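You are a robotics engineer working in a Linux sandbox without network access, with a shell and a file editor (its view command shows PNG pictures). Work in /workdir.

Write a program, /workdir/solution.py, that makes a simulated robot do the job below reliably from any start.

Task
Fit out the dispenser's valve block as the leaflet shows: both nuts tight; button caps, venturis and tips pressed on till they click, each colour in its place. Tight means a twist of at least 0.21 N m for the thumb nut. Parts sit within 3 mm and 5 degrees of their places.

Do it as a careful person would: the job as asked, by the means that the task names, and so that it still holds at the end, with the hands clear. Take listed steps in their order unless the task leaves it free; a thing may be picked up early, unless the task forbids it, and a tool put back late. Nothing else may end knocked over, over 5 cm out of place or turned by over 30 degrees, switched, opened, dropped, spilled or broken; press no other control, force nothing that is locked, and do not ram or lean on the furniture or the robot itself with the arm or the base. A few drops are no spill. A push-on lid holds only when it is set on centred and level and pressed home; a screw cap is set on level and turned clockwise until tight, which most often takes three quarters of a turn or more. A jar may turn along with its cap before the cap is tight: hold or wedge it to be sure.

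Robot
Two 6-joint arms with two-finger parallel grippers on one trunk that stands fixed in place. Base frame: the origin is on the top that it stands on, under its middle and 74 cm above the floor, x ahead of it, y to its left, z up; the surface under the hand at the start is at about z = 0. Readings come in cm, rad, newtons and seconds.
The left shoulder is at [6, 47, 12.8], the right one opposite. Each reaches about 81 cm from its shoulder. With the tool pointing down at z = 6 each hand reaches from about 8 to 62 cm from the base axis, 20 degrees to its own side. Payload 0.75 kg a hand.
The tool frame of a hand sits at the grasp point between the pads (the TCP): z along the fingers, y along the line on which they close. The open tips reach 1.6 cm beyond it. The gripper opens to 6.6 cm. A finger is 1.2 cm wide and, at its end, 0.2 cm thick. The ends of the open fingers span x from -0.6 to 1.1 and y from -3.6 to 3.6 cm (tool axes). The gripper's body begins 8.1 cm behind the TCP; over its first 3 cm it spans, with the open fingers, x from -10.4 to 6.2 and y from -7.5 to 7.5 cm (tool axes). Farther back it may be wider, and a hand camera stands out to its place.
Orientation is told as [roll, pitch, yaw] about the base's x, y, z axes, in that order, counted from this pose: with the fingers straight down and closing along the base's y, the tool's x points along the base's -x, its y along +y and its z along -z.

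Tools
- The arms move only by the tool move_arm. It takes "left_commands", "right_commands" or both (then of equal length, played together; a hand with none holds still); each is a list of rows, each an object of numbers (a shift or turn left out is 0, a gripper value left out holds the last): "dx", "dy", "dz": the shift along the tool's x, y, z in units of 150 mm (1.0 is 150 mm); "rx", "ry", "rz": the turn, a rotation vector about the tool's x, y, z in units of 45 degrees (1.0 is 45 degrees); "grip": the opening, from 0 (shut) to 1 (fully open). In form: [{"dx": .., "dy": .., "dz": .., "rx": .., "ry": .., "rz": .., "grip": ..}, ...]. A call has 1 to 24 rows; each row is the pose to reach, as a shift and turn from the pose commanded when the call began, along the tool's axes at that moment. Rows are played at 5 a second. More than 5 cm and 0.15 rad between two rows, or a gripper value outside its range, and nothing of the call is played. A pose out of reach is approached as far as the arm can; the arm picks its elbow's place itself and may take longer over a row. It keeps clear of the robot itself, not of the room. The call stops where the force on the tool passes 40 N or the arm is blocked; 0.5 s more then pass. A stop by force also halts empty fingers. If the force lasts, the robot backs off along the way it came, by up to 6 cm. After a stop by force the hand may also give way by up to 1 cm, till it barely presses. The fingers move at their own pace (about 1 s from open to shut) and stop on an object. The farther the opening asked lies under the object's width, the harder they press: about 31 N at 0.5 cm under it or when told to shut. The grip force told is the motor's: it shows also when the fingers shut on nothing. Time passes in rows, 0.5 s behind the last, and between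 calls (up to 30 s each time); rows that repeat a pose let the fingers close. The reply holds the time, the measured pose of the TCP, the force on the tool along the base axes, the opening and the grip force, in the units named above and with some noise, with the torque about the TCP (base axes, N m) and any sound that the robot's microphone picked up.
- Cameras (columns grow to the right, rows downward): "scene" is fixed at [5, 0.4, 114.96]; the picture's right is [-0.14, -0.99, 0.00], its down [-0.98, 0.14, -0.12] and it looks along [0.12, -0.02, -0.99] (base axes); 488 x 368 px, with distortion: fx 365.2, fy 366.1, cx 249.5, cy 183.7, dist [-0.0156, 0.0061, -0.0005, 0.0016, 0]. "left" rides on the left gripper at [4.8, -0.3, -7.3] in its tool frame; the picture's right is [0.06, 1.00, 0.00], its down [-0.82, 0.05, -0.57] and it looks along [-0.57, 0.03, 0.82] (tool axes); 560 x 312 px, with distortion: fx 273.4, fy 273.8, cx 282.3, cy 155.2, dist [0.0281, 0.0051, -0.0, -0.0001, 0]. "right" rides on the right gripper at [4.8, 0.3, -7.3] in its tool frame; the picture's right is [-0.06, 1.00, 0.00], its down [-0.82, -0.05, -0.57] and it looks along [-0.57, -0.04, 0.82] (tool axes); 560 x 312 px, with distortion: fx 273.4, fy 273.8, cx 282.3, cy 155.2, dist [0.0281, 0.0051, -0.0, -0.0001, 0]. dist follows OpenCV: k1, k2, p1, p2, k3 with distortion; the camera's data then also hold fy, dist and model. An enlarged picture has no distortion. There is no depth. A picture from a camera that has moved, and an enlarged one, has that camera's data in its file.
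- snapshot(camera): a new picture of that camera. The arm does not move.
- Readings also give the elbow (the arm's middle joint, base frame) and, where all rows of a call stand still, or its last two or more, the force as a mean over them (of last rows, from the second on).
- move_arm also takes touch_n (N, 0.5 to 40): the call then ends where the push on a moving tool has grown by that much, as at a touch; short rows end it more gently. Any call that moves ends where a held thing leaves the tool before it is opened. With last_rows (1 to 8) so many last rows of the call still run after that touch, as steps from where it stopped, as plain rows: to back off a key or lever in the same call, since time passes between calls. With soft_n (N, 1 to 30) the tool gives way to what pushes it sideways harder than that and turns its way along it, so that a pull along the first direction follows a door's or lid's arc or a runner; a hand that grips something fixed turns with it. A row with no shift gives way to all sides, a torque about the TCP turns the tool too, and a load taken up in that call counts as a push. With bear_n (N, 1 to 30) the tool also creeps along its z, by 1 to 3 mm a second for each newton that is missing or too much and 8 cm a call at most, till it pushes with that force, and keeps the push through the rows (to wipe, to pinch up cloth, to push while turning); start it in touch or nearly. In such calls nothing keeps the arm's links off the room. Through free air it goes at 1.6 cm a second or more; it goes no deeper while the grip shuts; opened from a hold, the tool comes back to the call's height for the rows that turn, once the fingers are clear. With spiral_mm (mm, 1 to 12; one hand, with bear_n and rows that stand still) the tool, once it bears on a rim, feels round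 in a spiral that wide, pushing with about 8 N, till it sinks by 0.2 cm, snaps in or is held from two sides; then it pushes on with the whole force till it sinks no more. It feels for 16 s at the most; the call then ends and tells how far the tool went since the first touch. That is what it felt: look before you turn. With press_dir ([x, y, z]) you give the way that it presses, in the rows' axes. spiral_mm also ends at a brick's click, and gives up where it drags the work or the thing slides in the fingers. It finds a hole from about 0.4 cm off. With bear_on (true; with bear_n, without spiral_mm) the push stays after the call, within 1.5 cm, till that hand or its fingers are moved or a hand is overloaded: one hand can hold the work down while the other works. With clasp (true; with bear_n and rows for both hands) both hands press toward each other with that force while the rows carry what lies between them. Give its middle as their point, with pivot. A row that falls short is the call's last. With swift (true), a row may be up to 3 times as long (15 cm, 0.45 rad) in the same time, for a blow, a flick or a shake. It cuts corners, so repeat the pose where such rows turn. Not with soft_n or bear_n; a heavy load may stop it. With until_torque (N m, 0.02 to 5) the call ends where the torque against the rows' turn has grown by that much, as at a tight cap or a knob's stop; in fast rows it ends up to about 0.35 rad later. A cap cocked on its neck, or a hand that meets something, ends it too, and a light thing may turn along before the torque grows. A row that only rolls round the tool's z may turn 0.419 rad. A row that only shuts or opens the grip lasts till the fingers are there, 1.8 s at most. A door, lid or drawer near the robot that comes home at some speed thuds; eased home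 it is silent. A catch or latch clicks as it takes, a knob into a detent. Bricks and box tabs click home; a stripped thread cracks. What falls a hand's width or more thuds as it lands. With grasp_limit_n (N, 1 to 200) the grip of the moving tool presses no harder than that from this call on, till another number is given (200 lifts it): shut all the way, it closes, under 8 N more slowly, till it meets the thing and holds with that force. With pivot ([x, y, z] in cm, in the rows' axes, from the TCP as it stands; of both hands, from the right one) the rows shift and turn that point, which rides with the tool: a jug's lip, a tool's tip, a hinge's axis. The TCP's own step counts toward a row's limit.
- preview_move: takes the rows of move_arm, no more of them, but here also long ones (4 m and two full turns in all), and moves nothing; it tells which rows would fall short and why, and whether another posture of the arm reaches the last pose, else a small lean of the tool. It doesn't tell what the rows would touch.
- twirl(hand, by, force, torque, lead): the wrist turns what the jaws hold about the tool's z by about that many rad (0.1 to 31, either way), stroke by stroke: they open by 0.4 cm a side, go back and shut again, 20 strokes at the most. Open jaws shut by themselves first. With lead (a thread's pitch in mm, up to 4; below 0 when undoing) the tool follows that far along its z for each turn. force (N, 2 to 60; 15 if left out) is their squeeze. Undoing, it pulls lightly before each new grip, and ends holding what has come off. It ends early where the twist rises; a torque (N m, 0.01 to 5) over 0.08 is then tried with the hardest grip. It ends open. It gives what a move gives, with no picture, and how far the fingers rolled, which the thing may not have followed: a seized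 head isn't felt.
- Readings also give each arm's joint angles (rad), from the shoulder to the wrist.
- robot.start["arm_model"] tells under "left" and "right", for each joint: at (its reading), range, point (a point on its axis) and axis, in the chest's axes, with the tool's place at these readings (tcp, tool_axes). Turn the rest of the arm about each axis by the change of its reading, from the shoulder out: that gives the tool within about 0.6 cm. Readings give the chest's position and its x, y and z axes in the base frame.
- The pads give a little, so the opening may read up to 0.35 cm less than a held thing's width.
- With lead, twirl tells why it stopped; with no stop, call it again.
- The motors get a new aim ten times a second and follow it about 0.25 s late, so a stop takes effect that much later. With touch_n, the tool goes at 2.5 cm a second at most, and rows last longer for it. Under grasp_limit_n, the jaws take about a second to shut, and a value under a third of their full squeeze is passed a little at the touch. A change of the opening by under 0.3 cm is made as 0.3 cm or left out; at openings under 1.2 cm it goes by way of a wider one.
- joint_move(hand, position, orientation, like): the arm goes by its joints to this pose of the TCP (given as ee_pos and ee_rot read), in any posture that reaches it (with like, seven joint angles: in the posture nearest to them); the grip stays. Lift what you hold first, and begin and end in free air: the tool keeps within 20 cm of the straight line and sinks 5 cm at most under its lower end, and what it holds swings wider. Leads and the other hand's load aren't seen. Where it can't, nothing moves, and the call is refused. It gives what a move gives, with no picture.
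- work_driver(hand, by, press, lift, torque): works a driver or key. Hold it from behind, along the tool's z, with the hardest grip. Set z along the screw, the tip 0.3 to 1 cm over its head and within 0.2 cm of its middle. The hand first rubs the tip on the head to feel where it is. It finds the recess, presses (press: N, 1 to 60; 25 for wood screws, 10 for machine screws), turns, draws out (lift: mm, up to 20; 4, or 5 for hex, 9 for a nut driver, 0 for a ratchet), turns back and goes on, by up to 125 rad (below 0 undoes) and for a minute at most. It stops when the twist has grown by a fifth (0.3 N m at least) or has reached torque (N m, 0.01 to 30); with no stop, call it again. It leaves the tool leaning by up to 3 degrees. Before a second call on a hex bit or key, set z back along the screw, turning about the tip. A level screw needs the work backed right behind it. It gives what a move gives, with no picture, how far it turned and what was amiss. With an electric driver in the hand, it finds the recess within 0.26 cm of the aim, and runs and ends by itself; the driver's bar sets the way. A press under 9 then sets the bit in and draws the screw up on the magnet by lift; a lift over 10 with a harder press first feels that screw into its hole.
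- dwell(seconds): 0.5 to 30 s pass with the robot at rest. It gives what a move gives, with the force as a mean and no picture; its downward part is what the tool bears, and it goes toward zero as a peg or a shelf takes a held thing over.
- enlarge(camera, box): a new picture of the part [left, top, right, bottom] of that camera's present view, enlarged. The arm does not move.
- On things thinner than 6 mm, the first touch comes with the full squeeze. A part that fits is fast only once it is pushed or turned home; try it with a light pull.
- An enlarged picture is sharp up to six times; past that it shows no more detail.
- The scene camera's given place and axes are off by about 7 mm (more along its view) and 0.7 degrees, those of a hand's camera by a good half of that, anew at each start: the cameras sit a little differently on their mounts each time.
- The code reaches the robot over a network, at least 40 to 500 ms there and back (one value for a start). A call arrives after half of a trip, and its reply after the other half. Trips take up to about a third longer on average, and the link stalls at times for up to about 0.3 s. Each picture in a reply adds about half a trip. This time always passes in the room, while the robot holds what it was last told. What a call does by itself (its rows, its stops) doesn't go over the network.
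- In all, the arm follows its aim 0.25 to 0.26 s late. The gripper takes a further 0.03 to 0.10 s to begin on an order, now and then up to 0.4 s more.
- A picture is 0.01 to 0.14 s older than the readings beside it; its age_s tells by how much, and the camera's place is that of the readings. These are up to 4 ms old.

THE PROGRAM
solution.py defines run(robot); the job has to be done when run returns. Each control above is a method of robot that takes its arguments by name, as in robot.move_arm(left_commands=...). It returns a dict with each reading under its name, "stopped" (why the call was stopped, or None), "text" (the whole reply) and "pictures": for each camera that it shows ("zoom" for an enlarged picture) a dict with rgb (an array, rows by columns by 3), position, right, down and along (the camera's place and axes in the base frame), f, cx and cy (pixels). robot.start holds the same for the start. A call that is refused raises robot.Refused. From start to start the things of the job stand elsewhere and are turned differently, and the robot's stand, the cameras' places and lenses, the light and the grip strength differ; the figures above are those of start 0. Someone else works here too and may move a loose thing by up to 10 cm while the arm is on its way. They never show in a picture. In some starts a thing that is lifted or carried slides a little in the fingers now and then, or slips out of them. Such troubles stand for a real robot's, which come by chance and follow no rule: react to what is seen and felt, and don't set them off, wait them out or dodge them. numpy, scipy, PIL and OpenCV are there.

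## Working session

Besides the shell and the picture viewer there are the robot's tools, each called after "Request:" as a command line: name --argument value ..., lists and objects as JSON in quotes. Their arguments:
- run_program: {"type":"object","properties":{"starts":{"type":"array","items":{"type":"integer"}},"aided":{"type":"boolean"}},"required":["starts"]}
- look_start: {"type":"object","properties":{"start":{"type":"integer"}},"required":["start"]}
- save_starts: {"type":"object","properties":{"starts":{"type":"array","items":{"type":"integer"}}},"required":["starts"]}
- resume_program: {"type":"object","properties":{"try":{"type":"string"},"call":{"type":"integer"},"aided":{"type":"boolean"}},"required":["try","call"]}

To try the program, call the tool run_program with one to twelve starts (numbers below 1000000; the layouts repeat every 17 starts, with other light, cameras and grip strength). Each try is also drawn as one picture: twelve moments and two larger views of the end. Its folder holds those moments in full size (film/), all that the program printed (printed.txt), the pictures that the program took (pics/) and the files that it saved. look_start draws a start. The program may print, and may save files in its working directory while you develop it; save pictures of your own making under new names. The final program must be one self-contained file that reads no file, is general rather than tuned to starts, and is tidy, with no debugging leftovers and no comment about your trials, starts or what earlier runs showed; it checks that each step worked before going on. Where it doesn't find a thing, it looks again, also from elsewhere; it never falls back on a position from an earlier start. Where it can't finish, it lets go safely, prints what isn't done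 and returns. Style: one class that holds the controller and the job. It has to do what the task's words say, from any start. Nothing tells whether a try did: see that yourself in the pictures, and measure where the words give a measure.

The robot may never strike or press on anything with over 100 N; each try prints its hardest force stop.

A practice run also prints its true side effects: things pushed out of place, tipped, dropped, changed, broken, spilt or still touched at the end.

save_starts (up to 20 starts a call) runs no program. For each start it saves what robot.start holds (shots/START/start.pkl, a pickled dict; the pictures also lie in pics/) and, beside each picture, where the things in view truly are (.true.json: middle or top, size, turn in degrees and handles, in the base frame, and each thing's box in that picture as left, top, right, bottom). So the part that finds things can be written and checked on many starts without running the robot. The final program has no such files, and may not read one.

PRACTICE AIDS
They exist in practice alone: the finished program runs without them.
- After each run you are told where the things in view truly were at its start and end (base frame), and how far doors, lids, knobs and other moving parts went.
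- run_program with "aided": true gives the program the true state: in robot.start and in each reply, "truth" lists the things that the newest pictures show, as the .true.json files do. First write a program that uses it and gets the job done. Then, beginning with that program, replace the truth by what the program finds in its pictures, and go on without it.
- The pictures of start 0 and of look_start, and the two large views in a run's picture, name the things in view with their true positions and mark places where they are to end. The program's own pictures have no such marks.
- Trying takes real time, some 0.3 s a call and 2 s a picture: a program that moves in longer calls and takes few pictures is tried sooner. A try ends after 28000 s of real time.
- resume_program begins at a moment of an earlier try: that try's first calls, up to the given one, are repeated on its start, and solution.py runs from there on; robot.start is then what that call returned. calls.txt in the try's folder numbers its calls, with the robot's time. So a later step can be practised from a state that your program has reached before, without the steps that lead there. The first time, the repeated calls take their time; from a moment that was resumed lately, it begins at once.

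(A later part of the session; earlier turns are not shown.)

```bash
cd /workdir && sed -n 268,293p dev/parts/20_motion.py; sed -n 1,35p dev/parts/30_see.py; cat dev/parts/40_find.py
```

```text
        return False

    def vantage(self, hand, point, distance, slant=0.0, bearing=None, lengthwise=None, past=()):
        """A tool pose from which the camera sees the point between the fingertips, looking down at about
        that slant; if asked, along a bearing, with a direction upright in the picture, or past obstacles."""
        lean, heading, roll = (grid.ravel() for grid in np.meshgrid(
            np.radians(np.arange(0, 51, 10)), np.radians(np.arange(0, 360, 30)),
            np.radians(np.arange(0, 360, 15))))
        tools = spin(2, heading) @ spin(1, np.pi + lean) @ spin(2, roll)
        rays = (tools @ self.mount[hand])[:, :3, :3] @ (0, -0.1, 0.995)
        tools[:, :3, 3] = point - distance * rays - (tools @ self.mount[hand])[:, :3, 3]
        cost = (self.strain(hand, tools) + 6 * (np.arccos(-rays[:, 2].clip(-1, 1)) - slant) ** 2
                + 0.1 * norm(backward(hand, tools) - self.joints(hand)))
        if bearing is not None:
            cost += 3 * norm(rays[:, :2] - np.sin(slant) * np.array([np.cos(bearing), np.sin(bearing)]))
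        if lengthwise is not None:
            cost += 8 * (tools[:, :3, 1] @ lengthwise) ** 2
        cost += 3 * (1.6 - gaps(point - np.multiply.outer((2.5, 4, 6, 9), rays), past, 1.6).min(0)) ** 2
        order, solids = np.argsort(cost)[:np.isfinite(cost).sum()], self.obstacles()
        for first in range(0, len(order), 100):
            batch = tools[order[first:first + 100]]
            clear = self.room(batch, OPEN, solids, self.carried(hand)) > 2.2
            if clear.any():
                return SimpleNamespace(tool=batch[clear][0], cost=cost[order[first + clear.argmax()]])
        return None

    # ---------------------------------------------------------------- seeing

    def shoot(self, hand, box=(0, 0) + PICTURE):
        """An undistorted picture, with the readings that belong to it."""
        picture = self.call('enlarge', camera=hand, box=[float(v) for v in box])['pictures']['zoom']
        shot = SimpleNamespace(hand=hand, rgb=picture['rgb'], f=picture['f'], width=self.width(hand),
                               centre=np.array([picture['cx'], picture['cy']]),
                               reading=self.joints(hand) - self.offset[hand])
        return self.develop(shot)

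    def zoom(self, hand, point, times=2.0):
        """An enlarged picture round a point."""
        camera = SimpleNamespace(camera=self.tool(hand) @ self.mount[hand], **self.lens[hand])
        half = np.array(PICTURE) / 2 / times
        centre = np.clip(project(camera, [point])[0], half, PICTURE - half)
        return self.shoot(hand, np.r_[centre - half, centre + half])

    def develop(self, shot):
        """Give a picture its true camera pose and mark the pixels that the fingers leave free."""
        shot.tool = forward(shot.hand, shot.reading + self.offset[shot.hand])
        shot.camera = shot.tool @ self.mount[shot.hand]
        shot.tone = cv2.GaussianBlur(shot.rgb.astype(np.float32), (0, 0), 0.8)
        shot.free = self.past_fingers(shot)
        shot.grain = cv2.GaussianBlur(grain(shot.tone) * shot.free[..., None], (0, 0), 1.5)
        return shot

    @staticmethod
    def past_fingers(shot):
        mask = np.ones(PICTURE[::-1], np.uint8)
        for side in (1, -1):
            corners = apply(shot.tool, finger(shot.width, side, np.array([1.63, -4.0, -4.8])))
            hull = cv2.convexHull(project(shot, corners).round().astype(np.int32))
            cv2.fillPoly(mask, [hull], 0)
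            cv2.polylines(mask, [hull], True, 0, int(shot.f / 60) + 3)
        return mask > 0
    # ---------------------------------------------------------------- finding the parts

    def balance(self, shot):
        """Take the block's top as grey, for this camera's colours."""
        spots = [(x, y, 0) for x in (-8, -5.3, -1.6, 4.4) for y in (-13, -6.6, 0, 6.6, 13)]
        column, row = cell_of(project(shot, apply(self.block, spots)))
        samples = shot.tone[row, column]
        self.greys[shot.hand] += list(samples[shot.free[row, column] & (samples.max(1) < 245)])

    @staticmethod
    def covered(shot, solids):
        """The pixels that these obstacles take up."""
        groups = []
        for body in solids:
            points = np.maximum(surface(body), (-np.inf, -np.inf, 0))
            groups.append(project(shot, points[apply(inverse(shot.camera), points)[:, 2] > 1]))
        return fill(np.zeros(PICTURE[::-1], np.uint8), groups) > 0

    def sort_pixels(self, shot):
        """Mark the pixels that look onto the table or a board, and those of each colour."""
        grey = np.median([sample / sample.mean() for sample in self.greys[shot.hand]], 0)
        hue, saturation, value = cv2.split(cv2.cvtColor(np.float32(shot.tone / grey), cv2.COLOR_RGB2HSV))
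        boards = [crate(frame, BOARD_BODY) for frame in self.boards]
        wood = self.covered(shot, [solid(lifted(body.frame, body.half[2]), body.half * (1, 1, 0))
                                   for body in boards])
        shot.open = shot.free & ~self.covered(shot, self.scenery() + bodies(self.those('loose', 'plate')))
        table = shot.open & ~self.covered(shot, boards)
        ratio = np.ones_like(shot.tone)
        for region in (table, shot.open & wood):
            if region.sum() > 50:
                usual = np.median(shot.tone[region], 0) + 1
                like = np.float32(region & (np.abs(np.log((shot.tone + 1) / usual)).max(2) < 0.35))
                window = (int(6 * shot.f / shot.camera[2, 3]),) * 2
                ground = ((cv2.blur(shot.tone * like[..., None], window) + 0.05 * usual)
                          / (cv2.blur(like, window)[..., None] + 0.05))
                ratio[region] = (shot.tone / ground)[region]
        warmth = np.clip(ratio[..., 0] / (ratio[..., 2] + 1e-3), 1, 1.3)
        shot.plain = table | shot.open & wood
        shot.masks, scale = {}, shot.f / shot.camera[2, 3]
        near_wood = cv2.dilate(np.uint8(self.covered(shot, boards)), disc(0.35 * scale)) > 0
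        for colour, (centre, spread, least, most) in HUES.items():
            off = np.abs((hue - centre + 180) % 360 - 180)
            core = (off < spread) & (saturation > least) & (saturation <= most) & (value * saturation > 12)
            rim = (off < spread + 5) & (saturation > (0.4 if colour == 'blue' else 0.6 * least))
            rim &= ~(near_wood & (np.abs(hue - 32) < 14)) & (value * saturation > 10)
            core = cv2.morphologyEx(np.uint8(core), cv2.MORPH_OPEN, disc(0.12 * scale))
            shot.masks[colour] = (core | cv2.dilate(core, disc(0.5 * scale)) & rim) > 0
        shot.masks['rings'] = (np.abs((hue + 180) % 360 - 183) < 16) & (saturation > 0.2)
        shot.masks['pale'] = (ratio.max(2) > 1.2) & (saturation < 0.24) & (ratio.min(2) > 0.9)
        shot.masks['black'] = np.where(wood, ratio[..., 0] < 0.66, ratio[..., 2] / warmth ** 1.5 < 0.5) & (
            value * saturation < 0.3 * value + 5)

    def evidence(self, shot, colour):
        """1 where a part of this colour shows, -1 where none does, 0 where none could."""
        if not hasattr(shot, 'masks'):
            self.sort_pixels(shot)
            shot.evidence = {}
        if colour not in shot.evidence:
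            scale = shot.f / shot.camera[2, 3]
            mask = np.uint8(shot.masks[colour] & (shot.open if colour in HUES else shot.plain))
            mask = cv2.morphologyEx(mask, cv2.MORPH_OPEN, disc(0.08 * scale))
            if colour == 'black':
                mask |= cv2.dilate(mask, disc(1.1 * scale)) & shot.masks['rings'] & shot.plain
            mask = cv2.morphologyEx(mask, cv2.MORPH_CLOSE, disc(0.2 * scale))
            for contour in cv2.findContours(mask, cv2.RETR_LIST, cv2.CHAIN_APPROX_SIMPLE)[0]:
                if cv2.contourArea(contour) < 9 * scale ** 2:
                    cv2.fillPoly(mask, [contour], 1)
            shot.evidence[colour] = np.float32(np.where(mask, 1, -1.0 * shot.plain))
        return shot.evidence[colour]

    def match(self, shot, part, frame, reach):
        """Slide a part's silhouette over the evidence by up to `reach` pixels.  Gives its pose, how
        well the picture agrees with it (up to 1), and the share of it that could show."""
        groups = hulls(shot, FACES[part.kind], frame)
        size = np.ptp(groups.reshape(-1, 2), axis=0)
        if size.max() > 600:
            return frame, 0.0, 0.0
        border = 0.12 * size.min() + 2
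        low = np.floor(groups.min((0, 1)) - border - 1).astype(int)
        width, height = (size + 2 * border + 4).astype(int)
        inside = fill(np.zeros((height, width), np.uint8), groups - low)
        around = cv2.dilate(inside, disc(border)) - inside
        move = np.float32([[1, 0, reach - low[0]], [0, 1, reach - low[1]]])
        patch = cv2.warpAffine(self.evidence(shot, part.colour), move, (width + 2 * reach, height + 2 * reach))
        gain = cv2.matchTemplate(patch, np.float32(inside) - 0.3 * np.float32(around), cv2.TM_CCORR)
        column, row = cv2.minMaxLoc(gain)[3]
        patch = patch[row:row + height, column:column + width]
        hit, miss = ((patch == sign)[inside > 0].sum() for sign in (1, -1))
        spill, shown = (patch == 1)[around > 0].sum(), (hit + miss) / (inside.sum() + 1)
        centre = middle(part.kind, frame)
        pixel = project(shot, [centre])[0] + (column - reach, row - reach)
        frame = pose(on_level(shot, pixel, centre[2]) - centre) @ frame
        return frame, hit / (hit + miss + spill + 1) * self.marked(shot, part.kind, frame), shown

    @staticmethod
    def marked(shot, kind, frame):
        """1 if a venturi's red rings or a nut's brass bush show where they should, down to 0.5."""
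        if kind not in MARKS:
            return 1.0
        points = np.vstack([circle(*ring) for ring in MARKS[kind]])
        points = points[~hidden(FORMS[kind], points, apply(inverse(frame), [shot.camera[:3, 3]])[0])]
        column, row = cell_of(project(shot, apply(frame, points)))
        red, _, blue = shot.tone[row, column][shot.free[row, column]].T
        return 0.5 + min(np.mean(red > 1.3 * blue + 8), 0.5) if len(red) > 3 else 0.75

    def levels(self, place, doubt=0.7):
        """The heights of what may lie under a place."""
        gap = gaps(np.r_[place[:2], -0.5], [crate(frame, np.multiply(BOARD_BODY, (1, 1, 0)) + [[0, 0, -9], [0, 0, 9]])
                                            for frame in self.boards])
        return [0.0] * bool(gap > -doubt) + [BOARD_BODY[1][2]] * bool(gap < doubt)

    def explain(self, shot, part, pixel, reach):
        """The resting poses in which a part might explain a blob, each with its merit."""
        found = []
        for level in (0.0, BOARD_BODY[1][2]):
            place = on_level(shot, pixel, level + 1) - (0, 0, 1)
            if level in self.levels(place, 1.2):
                for stance in stances(part.kind):
                    frame, agreement, shown = self.match(shot, part, resting(part.kind, place, *stance), reach)
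                    found.append((agreement * likelihood(part.kind, frame) * shown ** 0.3, frame))
        return found

    def spot(self, shot, near=None, within=5.0):
        """The loose parts that a picture shows, if asked only those near a place."""
        found = []
        for colour in ('pale', 'black', *HUES):
            _, _, stats, centres = cv2.connectedComponentsWithStats(np.uint8(self.evidence(shot, colour) > 0))
            for (*_, width, height, area), pixel in zip(stats[1:], centres[1:]):
                place = on_level(shot, pixel, 1.0)
                ray = place - shot.camera[:3, 3]
                scale = shot.f / (ray @ shot.camera[:3, 2])
                if (not 1.0 < area / scale ** 2 < 45 or norm(ray[:2]) > -1.6 * ray[2] or not self.on_bench(place)
                        or near is not None and norm((place - near)[:2]) > within):
                    continue
                reach = int(max(0.6 * scale, (max(width, height) - 4 * scale) / 2))
                parts = [new_part(kind, colour) for kind in COLOURS if colour in COLOURS[kind]]
                for part in parts:
                    part.merit, part.frame = max(self.explain(shot, part, pixel, reach),
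                                                 key=lambda item: item[0], default=(0, None))
                found.append(max(parts, key=lambda part: part.merit))
        return [part for part in found if part.merit > 0.55]

    def on_bench(self, place):
        x, y, _ = apply(inverse(self.block), [place])[0]
        return place[0] > -4 and x < BENCH[0] - 2.5 and abs(y) < BENCH[1] - 2

    def gather(self, shots):
        """The loose parts that these pictures agree on, the surest first."""
        found = [part for shot in shots for part in self.spot(shot)]
        for part in found:
            votes = np.array([self.match(shot, part, part.frame, 3)[1:] for shot in shots
                              if norm((shot.camera - part.frame)[:2, 3]) < 1.6 * shot.camera[2, 3]] + [(0, 0)])
            part.merit = (votes[:, 0] @ votes[:, 1] ** 2 + 0.1 * part.merit) / (votes[:, 1] @ votes[:, 1] + 0.2)
            part.merit *= likelihood(part.kind, part.frame)
        kept = []
        for part in sorted(found, key=lambda part: -part.merit):
            if part.merit > 0.45 and gaps(centre_of(part), bodies(kept)) > 0.6 * RADIUS[part.kind]:
                kept.append(part)
        return kept

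    def find_large(self, shots, form, guess, level):
        """The pose of a board, the plate or the leaflet, looked for round a guess."""
        shots = [shot for shot in shots if self.shows(shot, apply(guess, np.outer((-12, 0, 12), (0, 1, 0)))).any()]
        guesses = self.search(shots, form, guess, level, 12, np.arange(-0.4, 0.41, 0.04))[:4] if shots else []
        fits = [self.fit(shots, form, frame, (2, 2, 0.05, 0.003, 0.003, 0.1), scales=(5, 3.5, 2.5, 2))
                for frame in guesses]
        best = max(fits, key=lambda found: found.score, default=None)
        return best.frame if best and best.score > 0.7 and best.count > 80 else None

    def find_fixtures(self, shots):
        """Look in these pictures for whichever of the boards, the leaflet and the plate is not known."""
        def beside(*place):
            return self.block @ pose(np.subtract(place, (0, 0, BLOCK_HEIGHT)))

        for side in SIDE.values():
            guess = beside(5.6, 32.4 * side, 0)
            if all(norm(frame[:3, 3] - guess[:3, 3]) > 20 for frame in self.boards):
                frame = self.find_large(shots, BOARD, guess, BOARD_BODY[1][2])
                self.boards += [] if frame is None else [frame]
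        if self.leaflet is None:
            self.leaflet = self.find_large(shots, LEAFLET, beside(23, 0, 0), 0)
        for level in (REST_HEIGHT, 0):
            if not self.those('loose', 'plate') + self.those('seated', 'plate'):
                frame = self.find_large(shots, PLATE, beside(13.5, 0, level), level + LENGTH['plate'])
                self.parts += [] if frame is None else [new_part('plate', 'slate', frame, 1.0)]
                self.rests = frame if self.rests is None and level else self.rests

    def table_cells(self, hand):
        """Points all over this arm's half of the bench."""
        cells = np.array([(x, y * SIDE[hand], 1.0) for x in np.arange(0, 67, 3) for y in np.arange(0, 62, 3)])
        easel = crate(self.block, ((24, -20, -5), (60, 20, 0)))
        return cells[(gaps(cells, self.scenery() + [easel]) > 0.5) & [self.on_bench(cell) for cell in cells]]

    def survey(self, distance=32, slant=0.1, place=(0, 0), radius=np.inf):
        """Look over the bench, or the part of it round a place, for all that stands and lies there."""
        shots = []
        for hand in sorted(SIDE, key=lambda hand: -abs(self.tool(hand)[1, 3] - PARK[hand][1, 3])):
            cells = self.table_cells(hand)
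            shots += self.sweep(hand, cells[norm(cells[:, :2] - place[:2]) < radius], distance, slant)
        self.find_fixtures(shots)
        self.revise(shots)
```

```bash
cd /workdir && cat dev/parts/50_plan.py dev/parts/60_hands.py
```

```text
    # ---------------------------------------------------------------- planning

    def seat(self, kind, index):
        """The pose of a part when it is in its place."""
        if kind == 'plate':
            return self.block @ pose((STUDS[0][0], 0, STUD[1][1]))
        if kind == 'nut':
            return self.block @ pose((*STUDS[index], STUD[1][1] + PLATE_BODY[1][2]))
        if kind == 'cap':
            return self.block @ pose((0, COLUMNS[index], STEM[3][1]))
        x, _, _, top = SOCKETS[kind]
        return self.block @ pose((x, COLUMNS[index], top - ENTRY[kind]))

    def in_seat(self, part):
        """Whether a part stands in or right over any seat of its kind."""
        return any(norm((part.frame - self.seat(part.kind, place))[:2, 3]) < 0.7 and on_block(part)
                   for place in range(len(COLOURS[part.kind])))

    def ease(self, hand, part, frames, holds, spans, solids, slack, berth=2.3):
        """For each pose of a part and each grip: the cost and the best tool pose, of all turns about
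        the part's axis.  The fingers stand `slack` wider than the part."""
        turns = np.radians(np.arange(0, 1 if part.kind == 'plate' else 360, 15))
        tools = np.array(frames)[:, None, None] @ spin(2, turns) @ holds[:, None]
        lean, skew = np.arccos(np.clip(-tools[..., 2, 2], -1, 1)), np.abs(tools[..., 2, 1])
        cost = np.where((lean < 0.93) & (skew < 0.4), lean ** 2 + 4 * skew ** 2, np.inf)
        able = np.isfinite(cost)
        cost[able] += sum(self.strain(hand, lifted(tools[able], rise), spans[0] + slack, berth)
                          for rise in (0, 1.5))
        cost += (np.abs(holds[:, 2, 1]) > 0.5)[:, None] + 0.3 * np.abs(np.sin(4 * turns)) * (part.kind == 'nut')
        for span in np.unique(spans):
            able = np.isfinite(cost) & (spans == span)[:, None]
            width = min(span + slack, OPEN)
            cost[able] += np.where(self.room(tools[able], width, solids, most=0.2) > 0.06, 0, np.inf)
            able &= np.isfinite(cost)
            cost[able] += 8 * (0.7 - self.room(lifted(tools[able], 0.6), width, solids, most=0.7)) ** 2
        turning = np.abs(backward(hand, tools[np.isfinite(cost)]) - self.joints(hand))
        cost[np.isfinite(cost)] += 0.05 * turning.max(1, initial=0)
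        best = cost.argmin(2)[..., None]
        return np.take_along_axis(cost, best, 2)[..., 0], np.take_along_axis(tools, best[..., None, None], 2)[:, :, 0]

    def free_places(self, solids, towards):
        """A few places on the table with much room round them, on the way to a point."""
        cells = np.array([(x, y, 0.6) for x in np.arange(12, 54, 2) for y in np.arange(-36, 37, 2)])
        merit = gaps(cells, solids, 7.0) - 0.04 * norm(cells - towards)
        places = []
        while len(places) < 5 and merit.max() > 1.5:
            places.append(cells[merit.argmax()] * (1, 1, 0))
            merit[norm(cells - places[-1]) < 10] = 0
        return places

    def way_out(self, tools, width, solids, slants):
        """For each tool pose: the clearest straight way up, of these slants, and how much room it lacks."""
        ways = np.multiply.outer(np.sin(slants), np.cross(tools[:, :3, 1], (0, 0, 1)))
        ways[..., 2] = np.cos(slants)[:, None]
        shifts = [ways * HOVER / 2] + [ways * HOVER + (0, 0, rise) for rise in (0, 1.5, 3)]
        room = self.room(pose(shifts) @ tools, width, solids, most=0.6)
        lack = np.where(room.min(0) > 0.06, ((0.6 - room) ** 2).sum(0), np.inf) + 0.1 * np.abs(slants)[:, None]
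        return ways[lack.argmin(0), np.arange(len(tools))], lack.min(0)

    def ways_to_take(self, hand, part, holds, spans, solids):
        """The best way to take a part in each grip.  In a tight place the fingers open less or reach less
        deep; at the edge of the arm's reach they meet a lying part askew and turn it as they shut."""
        takes = [SimpleNamespace(cost=np.inf) for _ in holds]
        slants = np.array([0, 0.35, -0.35, 0.7, -0.7])[:1 if self.in_seat(part) else 5]
        shallow = pose((0, 0, max(HOLDS[part.kind][1] - 1.3, -0.3)))
        for extra, slack, back, turn in TAKES:
            if extra > min(take.cost for take in takes) + 0.6 or turn and (part.kind == 'nut' or not lies(part.frame)):
                break
            costs, tools = (rows[0] for rows in self.ease(hand, part, [turned(part.kind, part.frame, turn)],
                                                          holds @ shallow if back else holds, spans, solids, slack, -0.5))
            for span in np.unique(spans[np.isfinite(costs)]):
                able, opening = np.flatnonzero(np.isfinite(costs) & (spans == span)), min(span + slack, OPEN)
                for k, way, lack in zip(able, *self.way_out(tools[able], opening, solids, slants)):
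                    take = SimpleNamespace(cost=costs[k] + 4 * lack + extra, tool=tools[k], opening=opening, way=way,
                                           turn=turn, span=span)
                    takes[k] = min(takes[k], take, key=lambda take: take.cost)
        return takes

    def stops(self, part, solids, towards):
        """Poses in which a part may be put down on its way, never twice in the same place."""
        if part.kind == 'plate':
            return [self.rests] if self.rests is not None else [part.frame]
        ways = [(0, 0)] + [(LYING[part.kind], k * np.pi / 4) for k in range(8) if part.frame[2, 2] < 0.7]
        ways += [(np.pi, 0)] * bool(part.frame[2, 2] < -0.7)
        return [resting(part.kind, place, *way) for place in self.free_places(solids + part.trail, towards)
                for way in ways]

    def plan(self, part, seating=True):
        """The next move of a part: to a seat, or to a place on the table from which that is easier."""
        holds, spans = grips(part.kind)
        solids, places = self.obstacles(part), self.open_places(part.kind, part.colour)
        if part.state == 'held':
            holds, spans = np.concatenate([[inverse(part.in_hand)], holds]), np.r_[part.span, spans]
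            start = {hand: [SimpleNamespace(cost=np.inf if k else 0) for k in range(len(holds))]
                     for hand in SIDE if self.held[hand] is part}
        else:
            start = {hand: self.ways_to_take(hand, part, holds, spans, solids) for hand in SIDE}
        slope = np.arccos(-holds[:, 2, 2].clip(-1, 1))
        fitting = np.where(slope < (0.08 if part.kind == 'nut' else 0.72), 0.5 * slope ** 2, np.inf)
        seats = [self.seat(part.kind, place) for place in places]
        ends = {hand: self.ease(hand, part, seats, holds, spans, solids, SLACKS[1]) for hand in SIDE}
        end = {hand: (ends[hand][0] + fitting).min(0) for hand in SIDE}

        def cheapest(hand, costs, frames, tools, places):
            costs = costs + [take.cost for take in start[hand]]
            row, k = np.unravel_index(costs.argmin(), costs.shape)
            return SimpleNamespace(hand=hand, cost=costs[row, k], take=start[hand][k], goal=frames[row],
                                   put=tools[row, k], place=places[row] if places else None)

        moves = [cheapest(hand, ends[hand][0] + fitting, seats, ends[hand][1], places) for hand in start if seating]
        ideal = min(end[hand].min() for hand in SIDE)
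        if all(move.cost >= ideal + DETOUR + 0.7 for move in moves) and not (
                part.kind == 'plate' and part.state == 'loose'):
            frames = self.stops(part, solids, np.mean(seats, 0)[:3, 3])
            stops = {hand: self.ease(hand, part, frames, holds, spans, solids, SLACKS[0]) for hand in SIDE}
            onward = np.full(len(frames), 30.0)
            for _ in range(3):
                after = {hand: np.minimum(end[hand], DETOUR + (stops[hand][0] + onward[:, None]).min(0))
                         for hand in SIDE}
                onward = np.minimum.reduce([onward] + [(stops[hand][0] + after[hand]).min(1) for hand in SIDE])
            moves += [cheapest(hand, DETOUR + stops[hand][0] + onward[:, None], frames, stops[hand][1], None)
                      for hand in start]
        return min((move for move in moves if np.isfinite(move.cost)), key=lambda move: move.cost, default=None)

    def open_places(self, kind, colour=None):
        return [place for place, wanted in enumerate(COLOURS[kind])
                if (kind, place) not in self.done and colour in (None, wanted)]

    def within_reach(self, part, solids):
        """Whether either hand could take a part that lay among these obstacles."""
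        return any(np.isfinite(take.cost) for hand in SIDE
                   for take in self.ways_to_take(hand, part, *grips(part.kind), solids))

    # ---------------------------------------------------------------- handling

    def holding(self, hand):
        """Whether the fingers still press, and stand as far apart as the held part is wide."""
        return (self.held[hand] is not None and self.reply[hand + '_gripper_force'] > 3
                and abs(self.width(hand) - self.held[hand].span + 0.12) < 0.4)

    def take(self, part, hand, take):
        """Pick a part up, unless it has gone from where it was seen."""
        tool, back, tips = take.tool, pose(HOVER * take.way), [(0, 0, 1)]
        planned = turned(part.kind, part.frame, take.turn)
        self.make_way(hand)
        if not self.travel(hand, back @ tool, True, take.opening):
            return
        part.examined = False
        self.tried[hand].append(tool)
        seen = self.settle(self.close_ups(hand, part, part.frame), part, part.frame)
        if seen.count > 20 and (seen.score < 0.45 or norm(middle(part.kind, seen.rested) - centre_of(part)) > 0.7):
            return
        if seen.score > 0.65:
            tool, part.frame = seen.frame @ inverse(part.frame) @ tool, seen.rested
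        tight = self.room(tool, take.opening, self.obstacles(part), most=1.0) < 0.4 and take.way[2] < 1
        self.nudge(hand, back @ tool, tips, 0.1 if tight else 0.5)
        if self.glide(hand, tool) and (self.tool(hand) - tool)[2, 3] < 0.5:
            self.nudge(hand, tool, tips, 0.1)
            if self.miss(hand, tool, tips) < 0.25:
                self.grip(hand, 0)
                part.state, part.span, self.held[hand] = 'held', take.span, part
                part.in_hand = inverse(self.tool(hand)) @ tool @ inverse(take.tool) @ planned
        if self.holding(hand):
            self.tried[hand].pop()
        else:
            part.state, self.held[hand] = 'loose', None
            self.grip(hand, take.opening)
        self.glide(hand, back @ tool, 0.6, False)

    def let_go(self, hand, opening, state):
        """Take the push off the held part, open the fingers and lift them clear."""
        part, self.held[hand] = self.held[hand], None
        self.follow(hand, [self.joints(hand)], False)
        part.state, part.frame = state, self.tool(hand) @ part.in_hand
        self.grip(hand, opening)
        self.glide(hand, lifted(self.tool(hand), 4.0 if part.kind == 'venturi' else 3.0), 0.5)

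    @staticmethod
    def aligned(part, tool, goal):
        """The tool pose next to this one that puts the held part on its goal."""
        if part.kind == 'plate':
            return goal @ inverse(part.in_hand)
        now = tool @ part.in_hand
        turn = Rotation.align_vectors([goal[:3, 2]], [now[:3, 2]])[0].as_rotvec()
        return pose(goal[:3, 3], turn) @ pose(-now[:3, 3]) @ tool

    def still_fits(self, part, move):
        """Whether the part lies in the fingers near enough to how the move was planned."""
        change = twist(inverse(move.put) @ self.aligned(part, move.put, move.goal))
        return norm(change[:3]) < 0.6 and norm(change[3:]) < (0.05 if part.kind == 'nut' else 0.1)

    def put_down(self, part, move):
        """Set the held part on the table, and look whether it stays so."""
        hand = move.hand
        if not self.travel(hand, lifted(move.put, 1.0), True):
            return
        if self.look_in_hand(hand) and not self.still_fits(part, move):
            return
        tool = self.aligned(part, move.put, move.goal)
        if self.glide(hand, lifted(tool, -0.1), 0.1) and self.holding(hand):
            self.let_go(hand, part.span + SLACKS[0], 'loose')
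            rested = tool @ part.in_hand if part.kind == 'nut' else move.goal
            part.frame = pose((centre_of(part) - middle(part.kind, rested)) * (1, 1, 0)) @ rested
            seen = self.settle(self.close_ups(hand, part, part.frame), part, part.frame)
            part.frame = seen.rested if seen.score > 0.7 else part.frame
            part.examined, part.setbacks = seen.score > 0.7 and not part.setbacks, 0
            part.trail += bodies([part])

    def line_up(self, part, move, shift):
        """Bring the held part just over its seat; gives the tool pose that would seat it."""
        hand, above, tool = move.hand, ENTRY[part.kind] + 0.3, None
        for _ in range(3):
            shots = self.holding(hand) and self.look_in_hand(hand)
            if not shots or not self.still_fits(part, move):
                return None
            goal = pose(shift) @ self.block_here(shots[0]) @ inverse(self.block) @ move.goal
            tool = self.aligned(part, move.put, goal)
            points = apply(part.in_hand, [(0, y, 0) for _, y in STUDS] if part.kind == 'plate' else [(0, 0, 0)])
            if self.miss(hand, lifted(tool, above), points) < 0.085:
                break
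            self.glide(hand, lifted(tool, above))
            self.nudge(hand, lifted(tool, above), points, 0.07)
        return tool

    def height(self, hand, tool):
        """How far the held part is above where this tool pose would have it."""
        return ((self.tool(hand) - tool) @ self.held[hand].in_hand)[2, 3]

    def beyond(self, hand, tool, force):
        """How far past a tool pose the soft joints have to aim to press the held part down with a force."""
        point = (tool @ self.held[hand].in_hand)[:3, 3]
        return 1.4 * GIVE * torques(hand, backward(hand, tool), point, (0, 0, -force))

    def push(self, hand, tool, force):
        return self.play(hand, [self.at_rest(hand, backward(hand, tool)) + self.beyond(hand, tool, force)] * 3)

    def stir(self, hand, tool):
        """Move the held part round in a small spiral under a light push, so that it slips off a rim."""
        angles = np.arange(20) * np.pi / 4
        spiral = np.linspace(0.15, 0.4, 20)[:, None] * np.c_[np.cos(angles), np.sin(angles), 0 * angles]
        path = backward(hand, pose(np.vstack([spiral, (0, 0, 0)])) @ tool)
        return self.follow(hand, path + self.beyond(hand, tool, 3))

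    def enter(self, part, hand, tool):
        """Lower the held part into its seat and press it home; False if it doesn't go."""
        rest = THREAD if part.kind == 'nut' else 0.0
        tool, entry = lifted(tool, rest), ENTRY[part.kind] - rest
        for stirs_left in (2, 1, 0):
            moved = self.glide(hand, lifted(tool, max(entry - 0.9, -0.15)), 0.15)
            if self.clicked or moved and self.height(hand, tool) < entry - 0.33:
                break
            if not (moved and stirs_left and self.stir(hand, lifted(tool, entry - 0.35))):
                return self.clicked
        if not self.clicked and entry > 1.2 and not self.glide(hand, tool, 0.15):
            return self.clicked
        if part.kind not in SNAPPING:
            return any(self.push(hand, tool, force) and self.height(hand, tool) < 0.35 for force in (4, 7))
        for force in (6, 10, 14, 18, 22, 26):
            if self.clicked or not self.push(hand, tool, force):
                break
        return self.clicked

    def insert(self, part, move):
        """Fit the held part in its place; if it won't go in, it is lifted off again."""
        hand, above, self.clicked = move.hand, ENTRY[part.kind] + 0.6, False
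        if not self.travel(hand, lifted(move.put, above), True):
            return
        shift = 0.1 * circle(1, 0, 3)[part.setbacks % 3] * (part.setbacks > 1)
        tool = self.line_up(part, move, shift)
        if (tool is not None and self.enter(part, hand, tool) and (self.holding(hand) or self.clicked)
                and (part.kind != 'nut' or self.screw_down(hand, tool @ part.in_hand))):
            self.let_go(hand, part.span + SLACKS[part.kind != 'plate'], 'seated')
            self.confirm(part, move)
        else:
            part.setbacks += 1
            if tool is not None:
                self.glide(hand, lifted(self.tool(hand), above - self.height(hand, tool)), 0.3)

    def on_seat(self, hand, part, seat):
        """The pose in which a part shows on or over its seat."""
        shots = self.close_ups(hand, part, seat)
        seat = self.block_here(shots[0]) @ inverse(self.block) @ seat
        spread = (0.1, 0.1, 0.5, 0.03, 0.03, 0.3 if part.kind == 'nut' else 0.01)
        form, others = FORMS[part.kind], self.occluders(part)
        guesses = [self.slide(shots, form, lifted(seat, rise) @ spin(2, turn), seat, (0.21, 0.21), others)
                   for rise in (0, 0.6, 1.2) for turn in ((0, 0.26, -0.26) if part.kind == 'nut' else (0,))]
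        fits = [self.fit(shots, form, guess, spread, others=others) for guess in guesses]
        found = max(fits, key=lambda found: found.score)
        found.rise = apply(inverse(seat) @ found.frame, skin(part.kind) * (1, 1, 0))[:, 2].max()
        return found

    def confirm(self, part, move):
        """Look whether a part that was let go sits in its place.  A click or a tight thread tells more
        than a dim picture."""
        found = self.on_seat(move.hand, part, move.goal)
        shows = found.rise < 0.45 if found.score > (0.7 if part.kind == 'nut' else 0.5) else part.kind == 'nut'
        if self.clicked if part.kind in SNAPPING else shows:
            part.frame = move.goal
            self.done.add((part.kind, move.place))
        else:
            part.state, part.frame, part.examined = 'loose', found.frame, False

    def regrip(self, hand, seat, rise, off_axis):
        """Open the fingers, roll them back lobe by lobe as far as the wrist goes, and take the nut anew."""
        part, sense = self.held[hand], -SIDE[hand]
        self.grip(hand, part.span + SLACKS[0])
        self.roll(hand, -LOBE * int((sense * self.joints(hand)[5] + 2.8) / LOBE), 15)
        part.in_hand = pose((off_axis, 0, sum(HOLDS['nut']) + 0.15), (0, np.pi, 0))
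        tool = self.aligned(part, self.tool(hand), pose(seat[:3, 3] + (0, 0, rise)))
        self.nudge(hand, tool, [(0, 0, 1)], 0.08)
        self.grip(hand, 0)

    def screw_down(self, hand, seat):
        """Run the nut down its stud, stroke by stroke, and when it is snug tighten it with the middle of
        the pads, as hard as they hold.  False if it turns on and on."""
        rise, snug, torques_left = THREAD, False, [TIGHT, 0.85 * TIGHT, 0.75 * TIGHT]
        while rise > -0.4 and torques_left:
            self.regrip(hand, seat, max(rise, 0), PAD_X * snug)
            held, sink = self.holding(hand), PITCH * 0.75
            if held and snug and self.roll(hand, LOBE, 24, pivot=[PAD_X, 0, 0], until_torque=torques_left.pop(0)):
                return True
            snug = held and not snug and self.roll(hand, 6 * LOBE, 24, sink * (rise > 0), until_torque=SNUG)
            rise -= sink
        return not torques_left
```

```bash
cd /workdir && cat dev/parts/70_job.py dev/parts/90_tail.py dev/dbg.py dev/drop.py dev/wrap.py dev/build.py dev/brief.py
```

```text
    # ---------------------------------------------------------------- the job

    def carry(self, part, move):
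        """Bring the part that was just taken to its goal, planning anew when it slides or won't go in."""
        hand = move.hand
        for _ in range(8):
            if not self.holding(hand) or move is None:
                break
            (self.put_down if move.place is None else self.insert)(part, move)
            if self.holding(hand):
                move = self.plan(part, move.place is not None and part.setbacks < 4)
        if self.holding(hand):
            self.set_aside(hand)
        elif self.held[hand]:
            wanted = self.known(part.kind, part.colour)
            part.state, self.held[hand] = 'gone', None
            self.look_for(part, self.tool(hand)[:3, 3], wanted)

    def set_aside(self, hand):
        """Lower whatever the hand holds onto a free place, just as it lies in the fingers."""
        part, tool = self.held[hand], self.tool(hand)
        for place in self.free_places(self.obstacles(), tool[:3, 3]):
            points = apply(tool, np.vstack([self.carried(hand), hand_points(self.width(hand))[0]]))
            down = pose(np.r_[(place - tool[:3, 3])[:2], -points[:, 2].min()]) @ tool
            if np.isfinite(self.strain(hand, down)) and self.travel(hand, lifted(down, 2)):
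                self.glide(hand, down, 0.15)
                break
        self.let_go(hand, part.span + SLACKS[0], 'loose')

    def move_on(self, part, seating=True):
        """Look at a part closely or, if that is done, move it once; False if there is no way to."""
        if not part.examined:
            self.examine(part)
            return True
        move = self.plan(part, seating)
        if move:
            self.take(part, move.hand, move.take)
            self.carry(part, move)
        return move is not None

    def shift_away(self, part):
        """Move a part that is in the way, or will be hard to get at, to a free place."""
        place = centre_of(part)
        for _ in range(6):
            if part.state != 'loose' or norm(centre_of(part) - place) > 3 or not self.move_on(part, False):
                break
        return part.state != 'loose' or norm(centre_of(part) - place) > 3

    def make_room(self, part):
        """Move away a loose neighbour that keeps the fingers from a part."""
        others = [other for other in self.those('loose') if other is not part and other.kind != 'plate'
                  and gaps(centre_of(other), bodies([part]), 9.0) < 8 and self.open_places(other.kind, other.colour)]
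        return any(self.shift_away(other) for other in sorted(
            others, key=lambda other: norm(centre_of(other) - centre_of(part))))

    def clear_ahead(self, kind):
        """Move away the parts of later steps that the parts of this step would shut in."""
        fitted = bodies(new_part(kind, None, self.seat(kind, place)) for place in self.open_places(kind))
        for part in self.those('loose'):
            if (part.kind != kind and part.state == 'loose' and self.open_places(part.kind, part.colour)
                    and gaps(centre_of(part), fitted, 15.0) < 14):
                fixed = self.scenery() + [crate(frame, BOARD_BODY) for frame in self.boards]
                if self.within_reach(part, fixed) and not self.within_reach(part, fixed + fitted):
                    self.shift_away(part)

    def fit_out(self, kind):
        """Do one step of the leaflet; False if it couldn't be finished."""
        searches, stuck = [(32, 0.1), None, (24, 0.4), None, (19, 0.15)], []
        self.clear_ahead(kind)
        for _ in range(16 * len(COLOURS[kind]) + 12):
            if not self.open_places(kind):
                return True
            parts = [part for part in self.those('loose', kind) if self.open_places(kind, part.colour)
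                     and not any(part is other for other in stuck)]
            if parts:
                part = max(parts, key=lambda part: part.merit + part.examined)
                stuck += [] if self.move_on(part) else [part]
            elif any(self.make_room(part) for part in stuck if part.state == 'loose'):
                stuck = []
            elif searches:
                search, stuck = searches.pop(0), []
                self.survey(*search) if search else self.search_block(kind)
            else:
                break
        return not self.open_places(kind)

    def work(self):
        """Find the block, learn the arms, find the parts, and fit them in the leaflet's order."""
        if self.locate_block() and self.learn('right') and self.learn('left'):
            self.survey()
            all(self.fit_out(kind) for kind in COLOURS)
        for hand in SIDE:
            self.make_way(OTHER[hand])
        left = [f'{len(self.open_places(kind))} x {kind}' for kind in COLOURS if self.open_places(kind)]
        print('Not fitted: ' + ', '.join(left) if left else 'The valve block is fitted out.')

def run(robot):
    Fitter(robot).work()
import sys,pickle,time,copy,traceback
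sys.path.insert(0,'/workdir/dev')
from sol import *
np.set_printoptions(linewidth=200,suppress=True,precision=2)
def slim(sh):
    d=SimpleNamespace(**{k:v for k,v in vars(sh).items() if k in ('hand','f','width','centre','reading','truth','time','tag','tool','camera','call')})
    d.jpg=cv2.imencode('.jpg',sh.rgb[...,::-1],[cv2.IMWRITE_JPEG_QUALITY,97,cv2.IMWRITE_JPEG_SAMPLING_FACTOR,cv2.IMWRITE_JPEG_SAMPLING_FACTOR_444])[1]; return d
def tell(p): return f"{p.kind}/{p.colour}{centre_of(p).round(1)}{'L%.0f'%np.degrees(np.arctan2(p.frame[1,2],p.frame[0,2])) if lies(p.frame) else '^v'[int(p.frame[2,2]<0)]}:{p.merit:.2f}"
def tilt(T): return round(float(np.degrees(np.arccos(np.clip(-T[2,2],-1,1)))))
class D(Fitter):
    def __init__(s,robot,state=None):
        s.log=[]; s.shots=[]; s.tag=''; s.t0=time.time(); s.calls=0; s.out=open('log.txt','w'); s.last=None
        if state is None: Fitter.__init__(s,robot)
        else:
            Fitter.__init__(s,SimpleNamespace(start=pickle.load(open('/workdir/shots/0/start.pkl','rb'))))
            s.__dict__.update(pickle.load(open(state,'rb')) if isinstance(state,str) else state); s.robot=robot; s.reply={**s.reply,**robot.start}
    def say(s,*a): print(f"[{s.calls} {s.reply['time']:.0f}]",*a,file=s.out,flush=True)
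    def call(s,name,**k):
        r=Fitter.call(s,name,**k)
        if 'refused' in (r['stopped'] or ''): s.say('REFUSED',name,r['stopped']); return r
        s.calls+=1
        if name not in('enlarge','preview_move'):
            s.log.append(dict(call=s.calls,name=name,tag=s.tag,args={a:b for a,b in k.items() if 'commands' not in a},reply={a:b for a,b in r.items() if a not in('pictures','truth','arm_model')}))
            L=[l for l in r['text'].splitlines() if not l.startswith(('left_','right_','chest','time')) and 'joints allow' not in l and 'stops so far' not in l]
            if r.get('stopped') or L: s.say('TEXT',name,r.get('stopped'),' / '.join(L)[:400])
        return r
    def state(s): return {k:v for k,v in vars(s).items() if k not in('robot','log','shots','t0','out','cases')}
    def checkpoint(s,name=None):
        d=s.state(); d['reply']={k:v for k,v in d['reply'].items() if k!='pictures'}
        pickle.dump(d,open(f'cp{s.calls}.pkl','wb')); name and s.say('checkpoint',name,'real',round(time.time()-s.t0))
    def play(s,hand,c,*a,**k):
        q0=s.joints(hand)-s.offset[hand]
        ok=Fitter.play(s,hand,c,*a,**k); s.log[-1].update(hand=hand,commands=np.array(c),q0=q0,q=s.joints(hand)-s.offset[hand])
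        return ok
    def shoot(s,hand,*a,**k):
        sh=Fitter.shoot(s,hand,*a,**k); sh.truth=s.reply.get('truth'); sh.time=s.reply['time']; sh.tag=s.tag; sh.call=s.calls
        s.shots.append(slim(sh)); return sh
    def dump(s,name='D.pkl'):
        pickle.dump(SimpleNamespace(**{k:v for k,v in vars(s).items() if k not in('robot','out')}),open(name,'wb'))
    def fit(s,*a,**k):
        s.last=Fitter.fit(s,*a,**k); s.scores=getattr(s,'scores',[])[-40:]+[round(float(s.last.score),2)]; return s.last
    def survey(s,*a,**k):
        s.tag='survey'; s.say('SURVEY',a,k); r=Fitter.survey(s,*a,**k); s.say('surveyed',len(s.boards),s.leaflet is not None,len(s.those('loose'))); return r
    def fit_out(s,kind):
        s.say('STEP',kind); s.checkpoint(kind); r=Fitter.fit_out(s,kind); s.say('STEP END',kind,r); return r
    def move_on(s,p,*a):
        if not p.examined: s.checkpoint()
        return Fitter.move_on(s,p,*a)
    def shift_away(s,p): s.say('SHIFT',tell(p)); return Fitter.shift_away(s,p)
    def set_aside(s,h): s.say('SET ASIDE'); return Fitter.set_aside(s,h)
    def enter(s,p,h,T): r=Fitter.enter(s,p,h,T); s.say('enter',r,round(s.height(h,T),2)); return r
    def stir(s,h,T):
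        a=s.height(h,T); r=Fitter.stir(s,h,T); s.say(f' STIR {a:.2f}->',((s.tool(h)-T)@s.held[h].in_hand)[:3,3],s.reply[h+'_contact_force']); return r
    def roll(s,h,a,n,*b,**k):
        r=Fitter.roll(s,h,a,n,*b,**k); a>0 and s.say(f' roll {a:.1f}',r,s.tool(h)[:3,3],s.reply[h+'_contact_force'],s.reply[h+'_moment'][2],s.width(h)); return r
    def on_seat(s,*a): r=Fitter.on_seat(s,*a); s.say(' on seat',round(r.score,2),r.count,round(r.rise,2)); return r
    def learn(s,h):
        s.tag='cal'; r=Fitter.learn(s,h); s.say('learn',h,r,len(s.sightings),s.offset[h]*57.3,twist(s.block)); return r
    def revise(s,shots):
        old=s.those('loose'); Fitter.revise(s,shots); new=s.those('loose')
        s.say('revise','-',[tell(p) for p in old if p.state!='loose'],'+',[tell(p) for p in new if not any(p is q for q in old)])
    def identify(s,shots,p,*a):
        s.scores=[]; c=centre_of(p); r=Fitter.identify(s,shots,p,*a); s.say(' identify',r,tell(p),centre_of(p)-c,sorted(s.scores)[::-1][:1]+sorted(set(np.round(s.scores,1).tolist()))[::-1][1:3]); return r
    def examine(s,p):
        s.tag='examine '+p.kind; s.say('EXAMINE',tell(p)); return Fitter.examine(s,p)
    def plan(s,p,*a,**k):
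        t=time.process_time(); m=Fitter.plan(s,p,*a,**k)
        s.say('PLAN',tell(p),*([m.hand,round(m.cost,1),*([tilt(m.take.tool),'open',round(m.take.opening,1),'way',tilt(-pose(m.take.way)[:,[0,1,3]]),'turn',m.take.turn] if hasattr(m.take,'tool') else []),'put',tilt(m.put),m.goal[:3,3],m.goal[:3,2],m.place] if m else ['NONE']),f'{time.process_time()-t:.1f}s'); return m
    def take(s,p,h,t):
        s.tag='take '+p.kind; s.scores=[]; c=centre_of(p); r=Fitter.take(s,p,h,t); s.say('take',p.state,s.scores,centre_of(p)-c,'w',s.width(h),s.reply[h+'_gripper_force'],s.reply[h+'_contact_force']); s.tag='carry '+p.kind; return r
    def travel(s,h,T,*a,**k):
        r=Fitter.travel(s,h,T,*a,**k); r or s.say('NOTE travel failed',h,T[:3,3],s.tool(h)[:3,3]); return r
    def route(s,h,*a):
        r=Fitter.route(s,h,*a); (r is None or len(r)>4) and s.say('NOTE route',r and len(r)); return r
    def put_down(s,p,m):
        r=Fitter.put_down(s,p,m); s.say('put',p.state,p.examined,s.scores[-1:],centre_of(p)-middle(p.kind,m.goal)); return r
    def look_in_hand(s,h):
        p=s.held[h]; old=p.in_hand; s.scores=[]; r=Fitter.look_in_hand(s,h)
        s.__dict__.setdefault('cases',[]).append(('hand',s.calls,h,p.kind,p.colour,old,p.in_hand))
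        s.say(' in hand',s.scores,middle(p.kind,p.in_hand)-middle(p.kind,old),twist(p.in_hand@inverse(old))[3:]*57,'w',s.width(h)); return r
    def block_here(s,sh):
        b=Fitter.block_here(s,sh); d=b@inverse(s.block); s.say(' block',s.scores[-1],s.last.count,(d@sh.tool-sh.tool)[:3,3],twist(d)[3:]*57); return b
    def nudge(s,h,T,P,w):
        n=s.calls; m=s.miss(h,T,P); Fitter.nudge(s,h,T,P,w); s.calls>n and s.say(f' nudge {m:.2f}->{s.miss(h,T,P):.2f} in',s.calls-n)
    def push(s,h,T,F):
        r=Fitter.push(s,h,T,F); s.say(f' push {F}',((s.tool(h)-T)@s.held[h].in_hand)[:3,3] if s.held[h] else None,s.reply[h+'_contact_force'],s.width(h)); return r
    def let_go(s,h,*a):
        f=s.reply[h+'_contact_force']; p=s.held[h]; Fitter.let_go(s,h,*a); s.say(' let go',f,p.frame[:3,3],p.frame[:3,2]*57)
    def truth(s,name): return [(t['centre'],t['yaw'],t['tilt'],*[(k,v) for k,v in t.items() if k not in('name','centre','yaw','tilt','size','box','foot_top_z')]) for t in s.reply.get('truth',[]) if name in t['name']]
def full(robot,state=None,cls=D):
    s=cls(robot,state)
    try:
        if state is None: s.work()
        else:
            s.locate_block=s.learn=lambda *a:True; real=s.survey
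            def skip(): del s.survey,s.locate_block,s.learn
            s.survey=skip; s.work()
    except Exception: s.say(traceback.format_exc()); print('CRASH')
    finally: s.say('END real',round(time.time()-s.t0),sorted(s.done)); s.dump()
from dbg import *
class Drop(D):
    """practice only: lets parts fall over the block and photographs the result"""
    dropping=False
    def insert(s,part,move):
        if not s.dropping: return D.insert(s,part,move)
        h=move.hand
        for k in range(20):
            at=apply(s.block,[(s.rng.uniform(-7,2),SIDE[h]*s.rng.uniform(-3,13),0)])[0]
            T=pose(np.r_[(at-move.goal[:3,3])[:2],s.rng.uniform(10.3,12)-move.goal[2,3]])@move.put
            if np.isfinite(s.strain(h,T)) and s.room(T,OPEN,s.obstacles())>0.5 and s.travel(h,T): break
        s.grip(h,part.span+1.0); s.held[h]=None; part.state='gone'; s.dropping=False
        s.call('dwell',seconds=2.0); s.say('DROPPED',part.kind,part.colour,s.tool(h)[:3,3]); s.checkpoint('dropped')
        s.tag=('hunt',part.kind,part.colour); near=None
        for hand in (h,OTHER[h]):
            s.make_way(hand); side=SIDE[hand]
            for y,d,slant,b in ((7,21,0.45,0),(7,21,0.45,np.pi),(5,20,0.4,-1.57),(8,22,0.05,None)):
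                v=s.vantage(hand,apply(s.block,[(-2,y*side,1)])[0],d,slant,b and b*side,s.block[:3,1] if b!=-1.57 else None)
                if v and s.travel(hand,v.tool,True,OPEN):
                    sh=s.shoot(hand)
                    for t in sh.truth or []:
                        if part.kind in t['name'] and all(norm(t['centre']-o)>1.5 for o in s.old):
                            l=apply(inverse(s.block),[t['centre']])[0]
                            if -12<l[0]<8 and abs(l[1])<20: near=np.array(t['centre']); s.true=t
        s.say('truth',near is not None and (s.true['name'],apply(inverse(s.block),[near])[0],s.true['yaw'],s.true['tilt']))
        if near is not None:
            s.old.append(near); s.tag=('close',part.kind,part.colour,near); hand='left' if near[1]>0 else 'right'; s.make_way(hand)
            for b in (0,2.1,-2.1):
                v=s.vantage(hand,near,15,0.4,b,past=s.obstacles())
                if v and s.travel(hand,v.tool,True,OPEN): s.shoot(hand); s.zoom(hand,near,1.7)
            if near[2]>4.3: s.extra.append(solid(pose(near),(2,2,2),2))
    def work(s):
        s.extra=[]; s.old=[]
        s.locate_block(); s.learn('right'); s.learn('left'); s.survey()
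        s.rng=np.random.default_rng(int(abs(s.block[0,3])*1e4))
        mode=s.rng.random()<0.35
        if not mode: s.fit_out('plate')
        for kind in (['strainer']*3+['nut'] if mode else s.rng.permutation(['nut','cap','venturi','tip','venturi'])[:4]):
            s.dropping=True
            for _ in range(8):
                parts=s.those('loose',kind)
                if not s.dropping or not parts: break
                s.move_on(max(parts,key=lambda p:p.merit+p.examined-0.003*norm(centre_of(p)-s.block[:3,3])))
import sys
sys.path.insert(0,'/workdir/dev')
from dbg import *
def run(robot): full(robot)
import glob
open('/workdir/dev/sol.py','w').write(''.join(open(f).read() for f in sorted(glob.glob('/workdir/dev/parts/*.py'))))
"""python dev/brief.py RUN... : anomalies of a run's log"""
import sys,re,glob
for pat in sys.argv[1:]:
  for d in sorted(glob.glob('/workdir/runs/'+pat)):
    L=open(d+'/log.txt').read().splitlines(); print('==',d.split('/')[-1]); n=dict(take=0,put=0,exam=0); last=''
    for l in L:
        m=re.match(r'\[(\d+) (\d+)\] +(.*)',l)
        if not m: print(l[:200]); continue
        t=m[3]; show=False
        n['take']+=t.startswith('take'); n['put']+=t.startswith('put '); n['exam']+=t.startswith('EXAMINE')
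        if t.startswith(('EXAMINE','PLAN')): last=t.split()[1].split('[')[0]
        if t.startswith('TEXT'): show='snap' not in t and 'None stops so far' not in t and not ('twirl None' in t or 'torque grew' in t)
        elif t.startswith(('SURVEY (','SHIFT','SET ASIDE','REFUSED','Traceback','enter False','take loose','put held','put gone','NOTE')): show='route 5' not in t and t!='SURVEY () {}'
        elif t.startswith('STIR'): n['stir']=n.get('stir',0)+1
        elif t.startswith('identify False'): show=True
        elif t.startswith('PLAN'): show='NONE' in t
        elif t.startswith('STEP END'): show='False' in t
        elif t.startswith('surveyed'): show=n['take']==0 and '2 True 19' not in t
        elif t.startswith('learn'): show='False' in t
        elif t.startswith('END'): show=True; t=t[:14]+f" done {t.count('(')} {n}"
        elif t.startswith('revise'): show=n['exam']>0 and '- [] ' not in t
        elif t.startswith('in hand'):
            v=re.findall(r'\[([^\]]*)\]',t); show=max(map(float,v[0].split(',')))<0.7 or max(abs(float(x)) for x in v[1].split())>0.3 or max(abs(float(x)) for x in v[2].split())>6
        elif t.startswith('on seat'): show=float(t.split()[2])<0.6
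        elif t.startswith('let go'): show=max(abs(float(x)) for x in re.findall(r'\[([^\]]*)\]',t)[0].split(','))>24
        if show: print(m[1],last if not t.startswith(('PLAN','identify','revise','SHIFT','END','SURVEY','surveyed')) else '',re.sub(r'\s+',' ',t)[:170])
```

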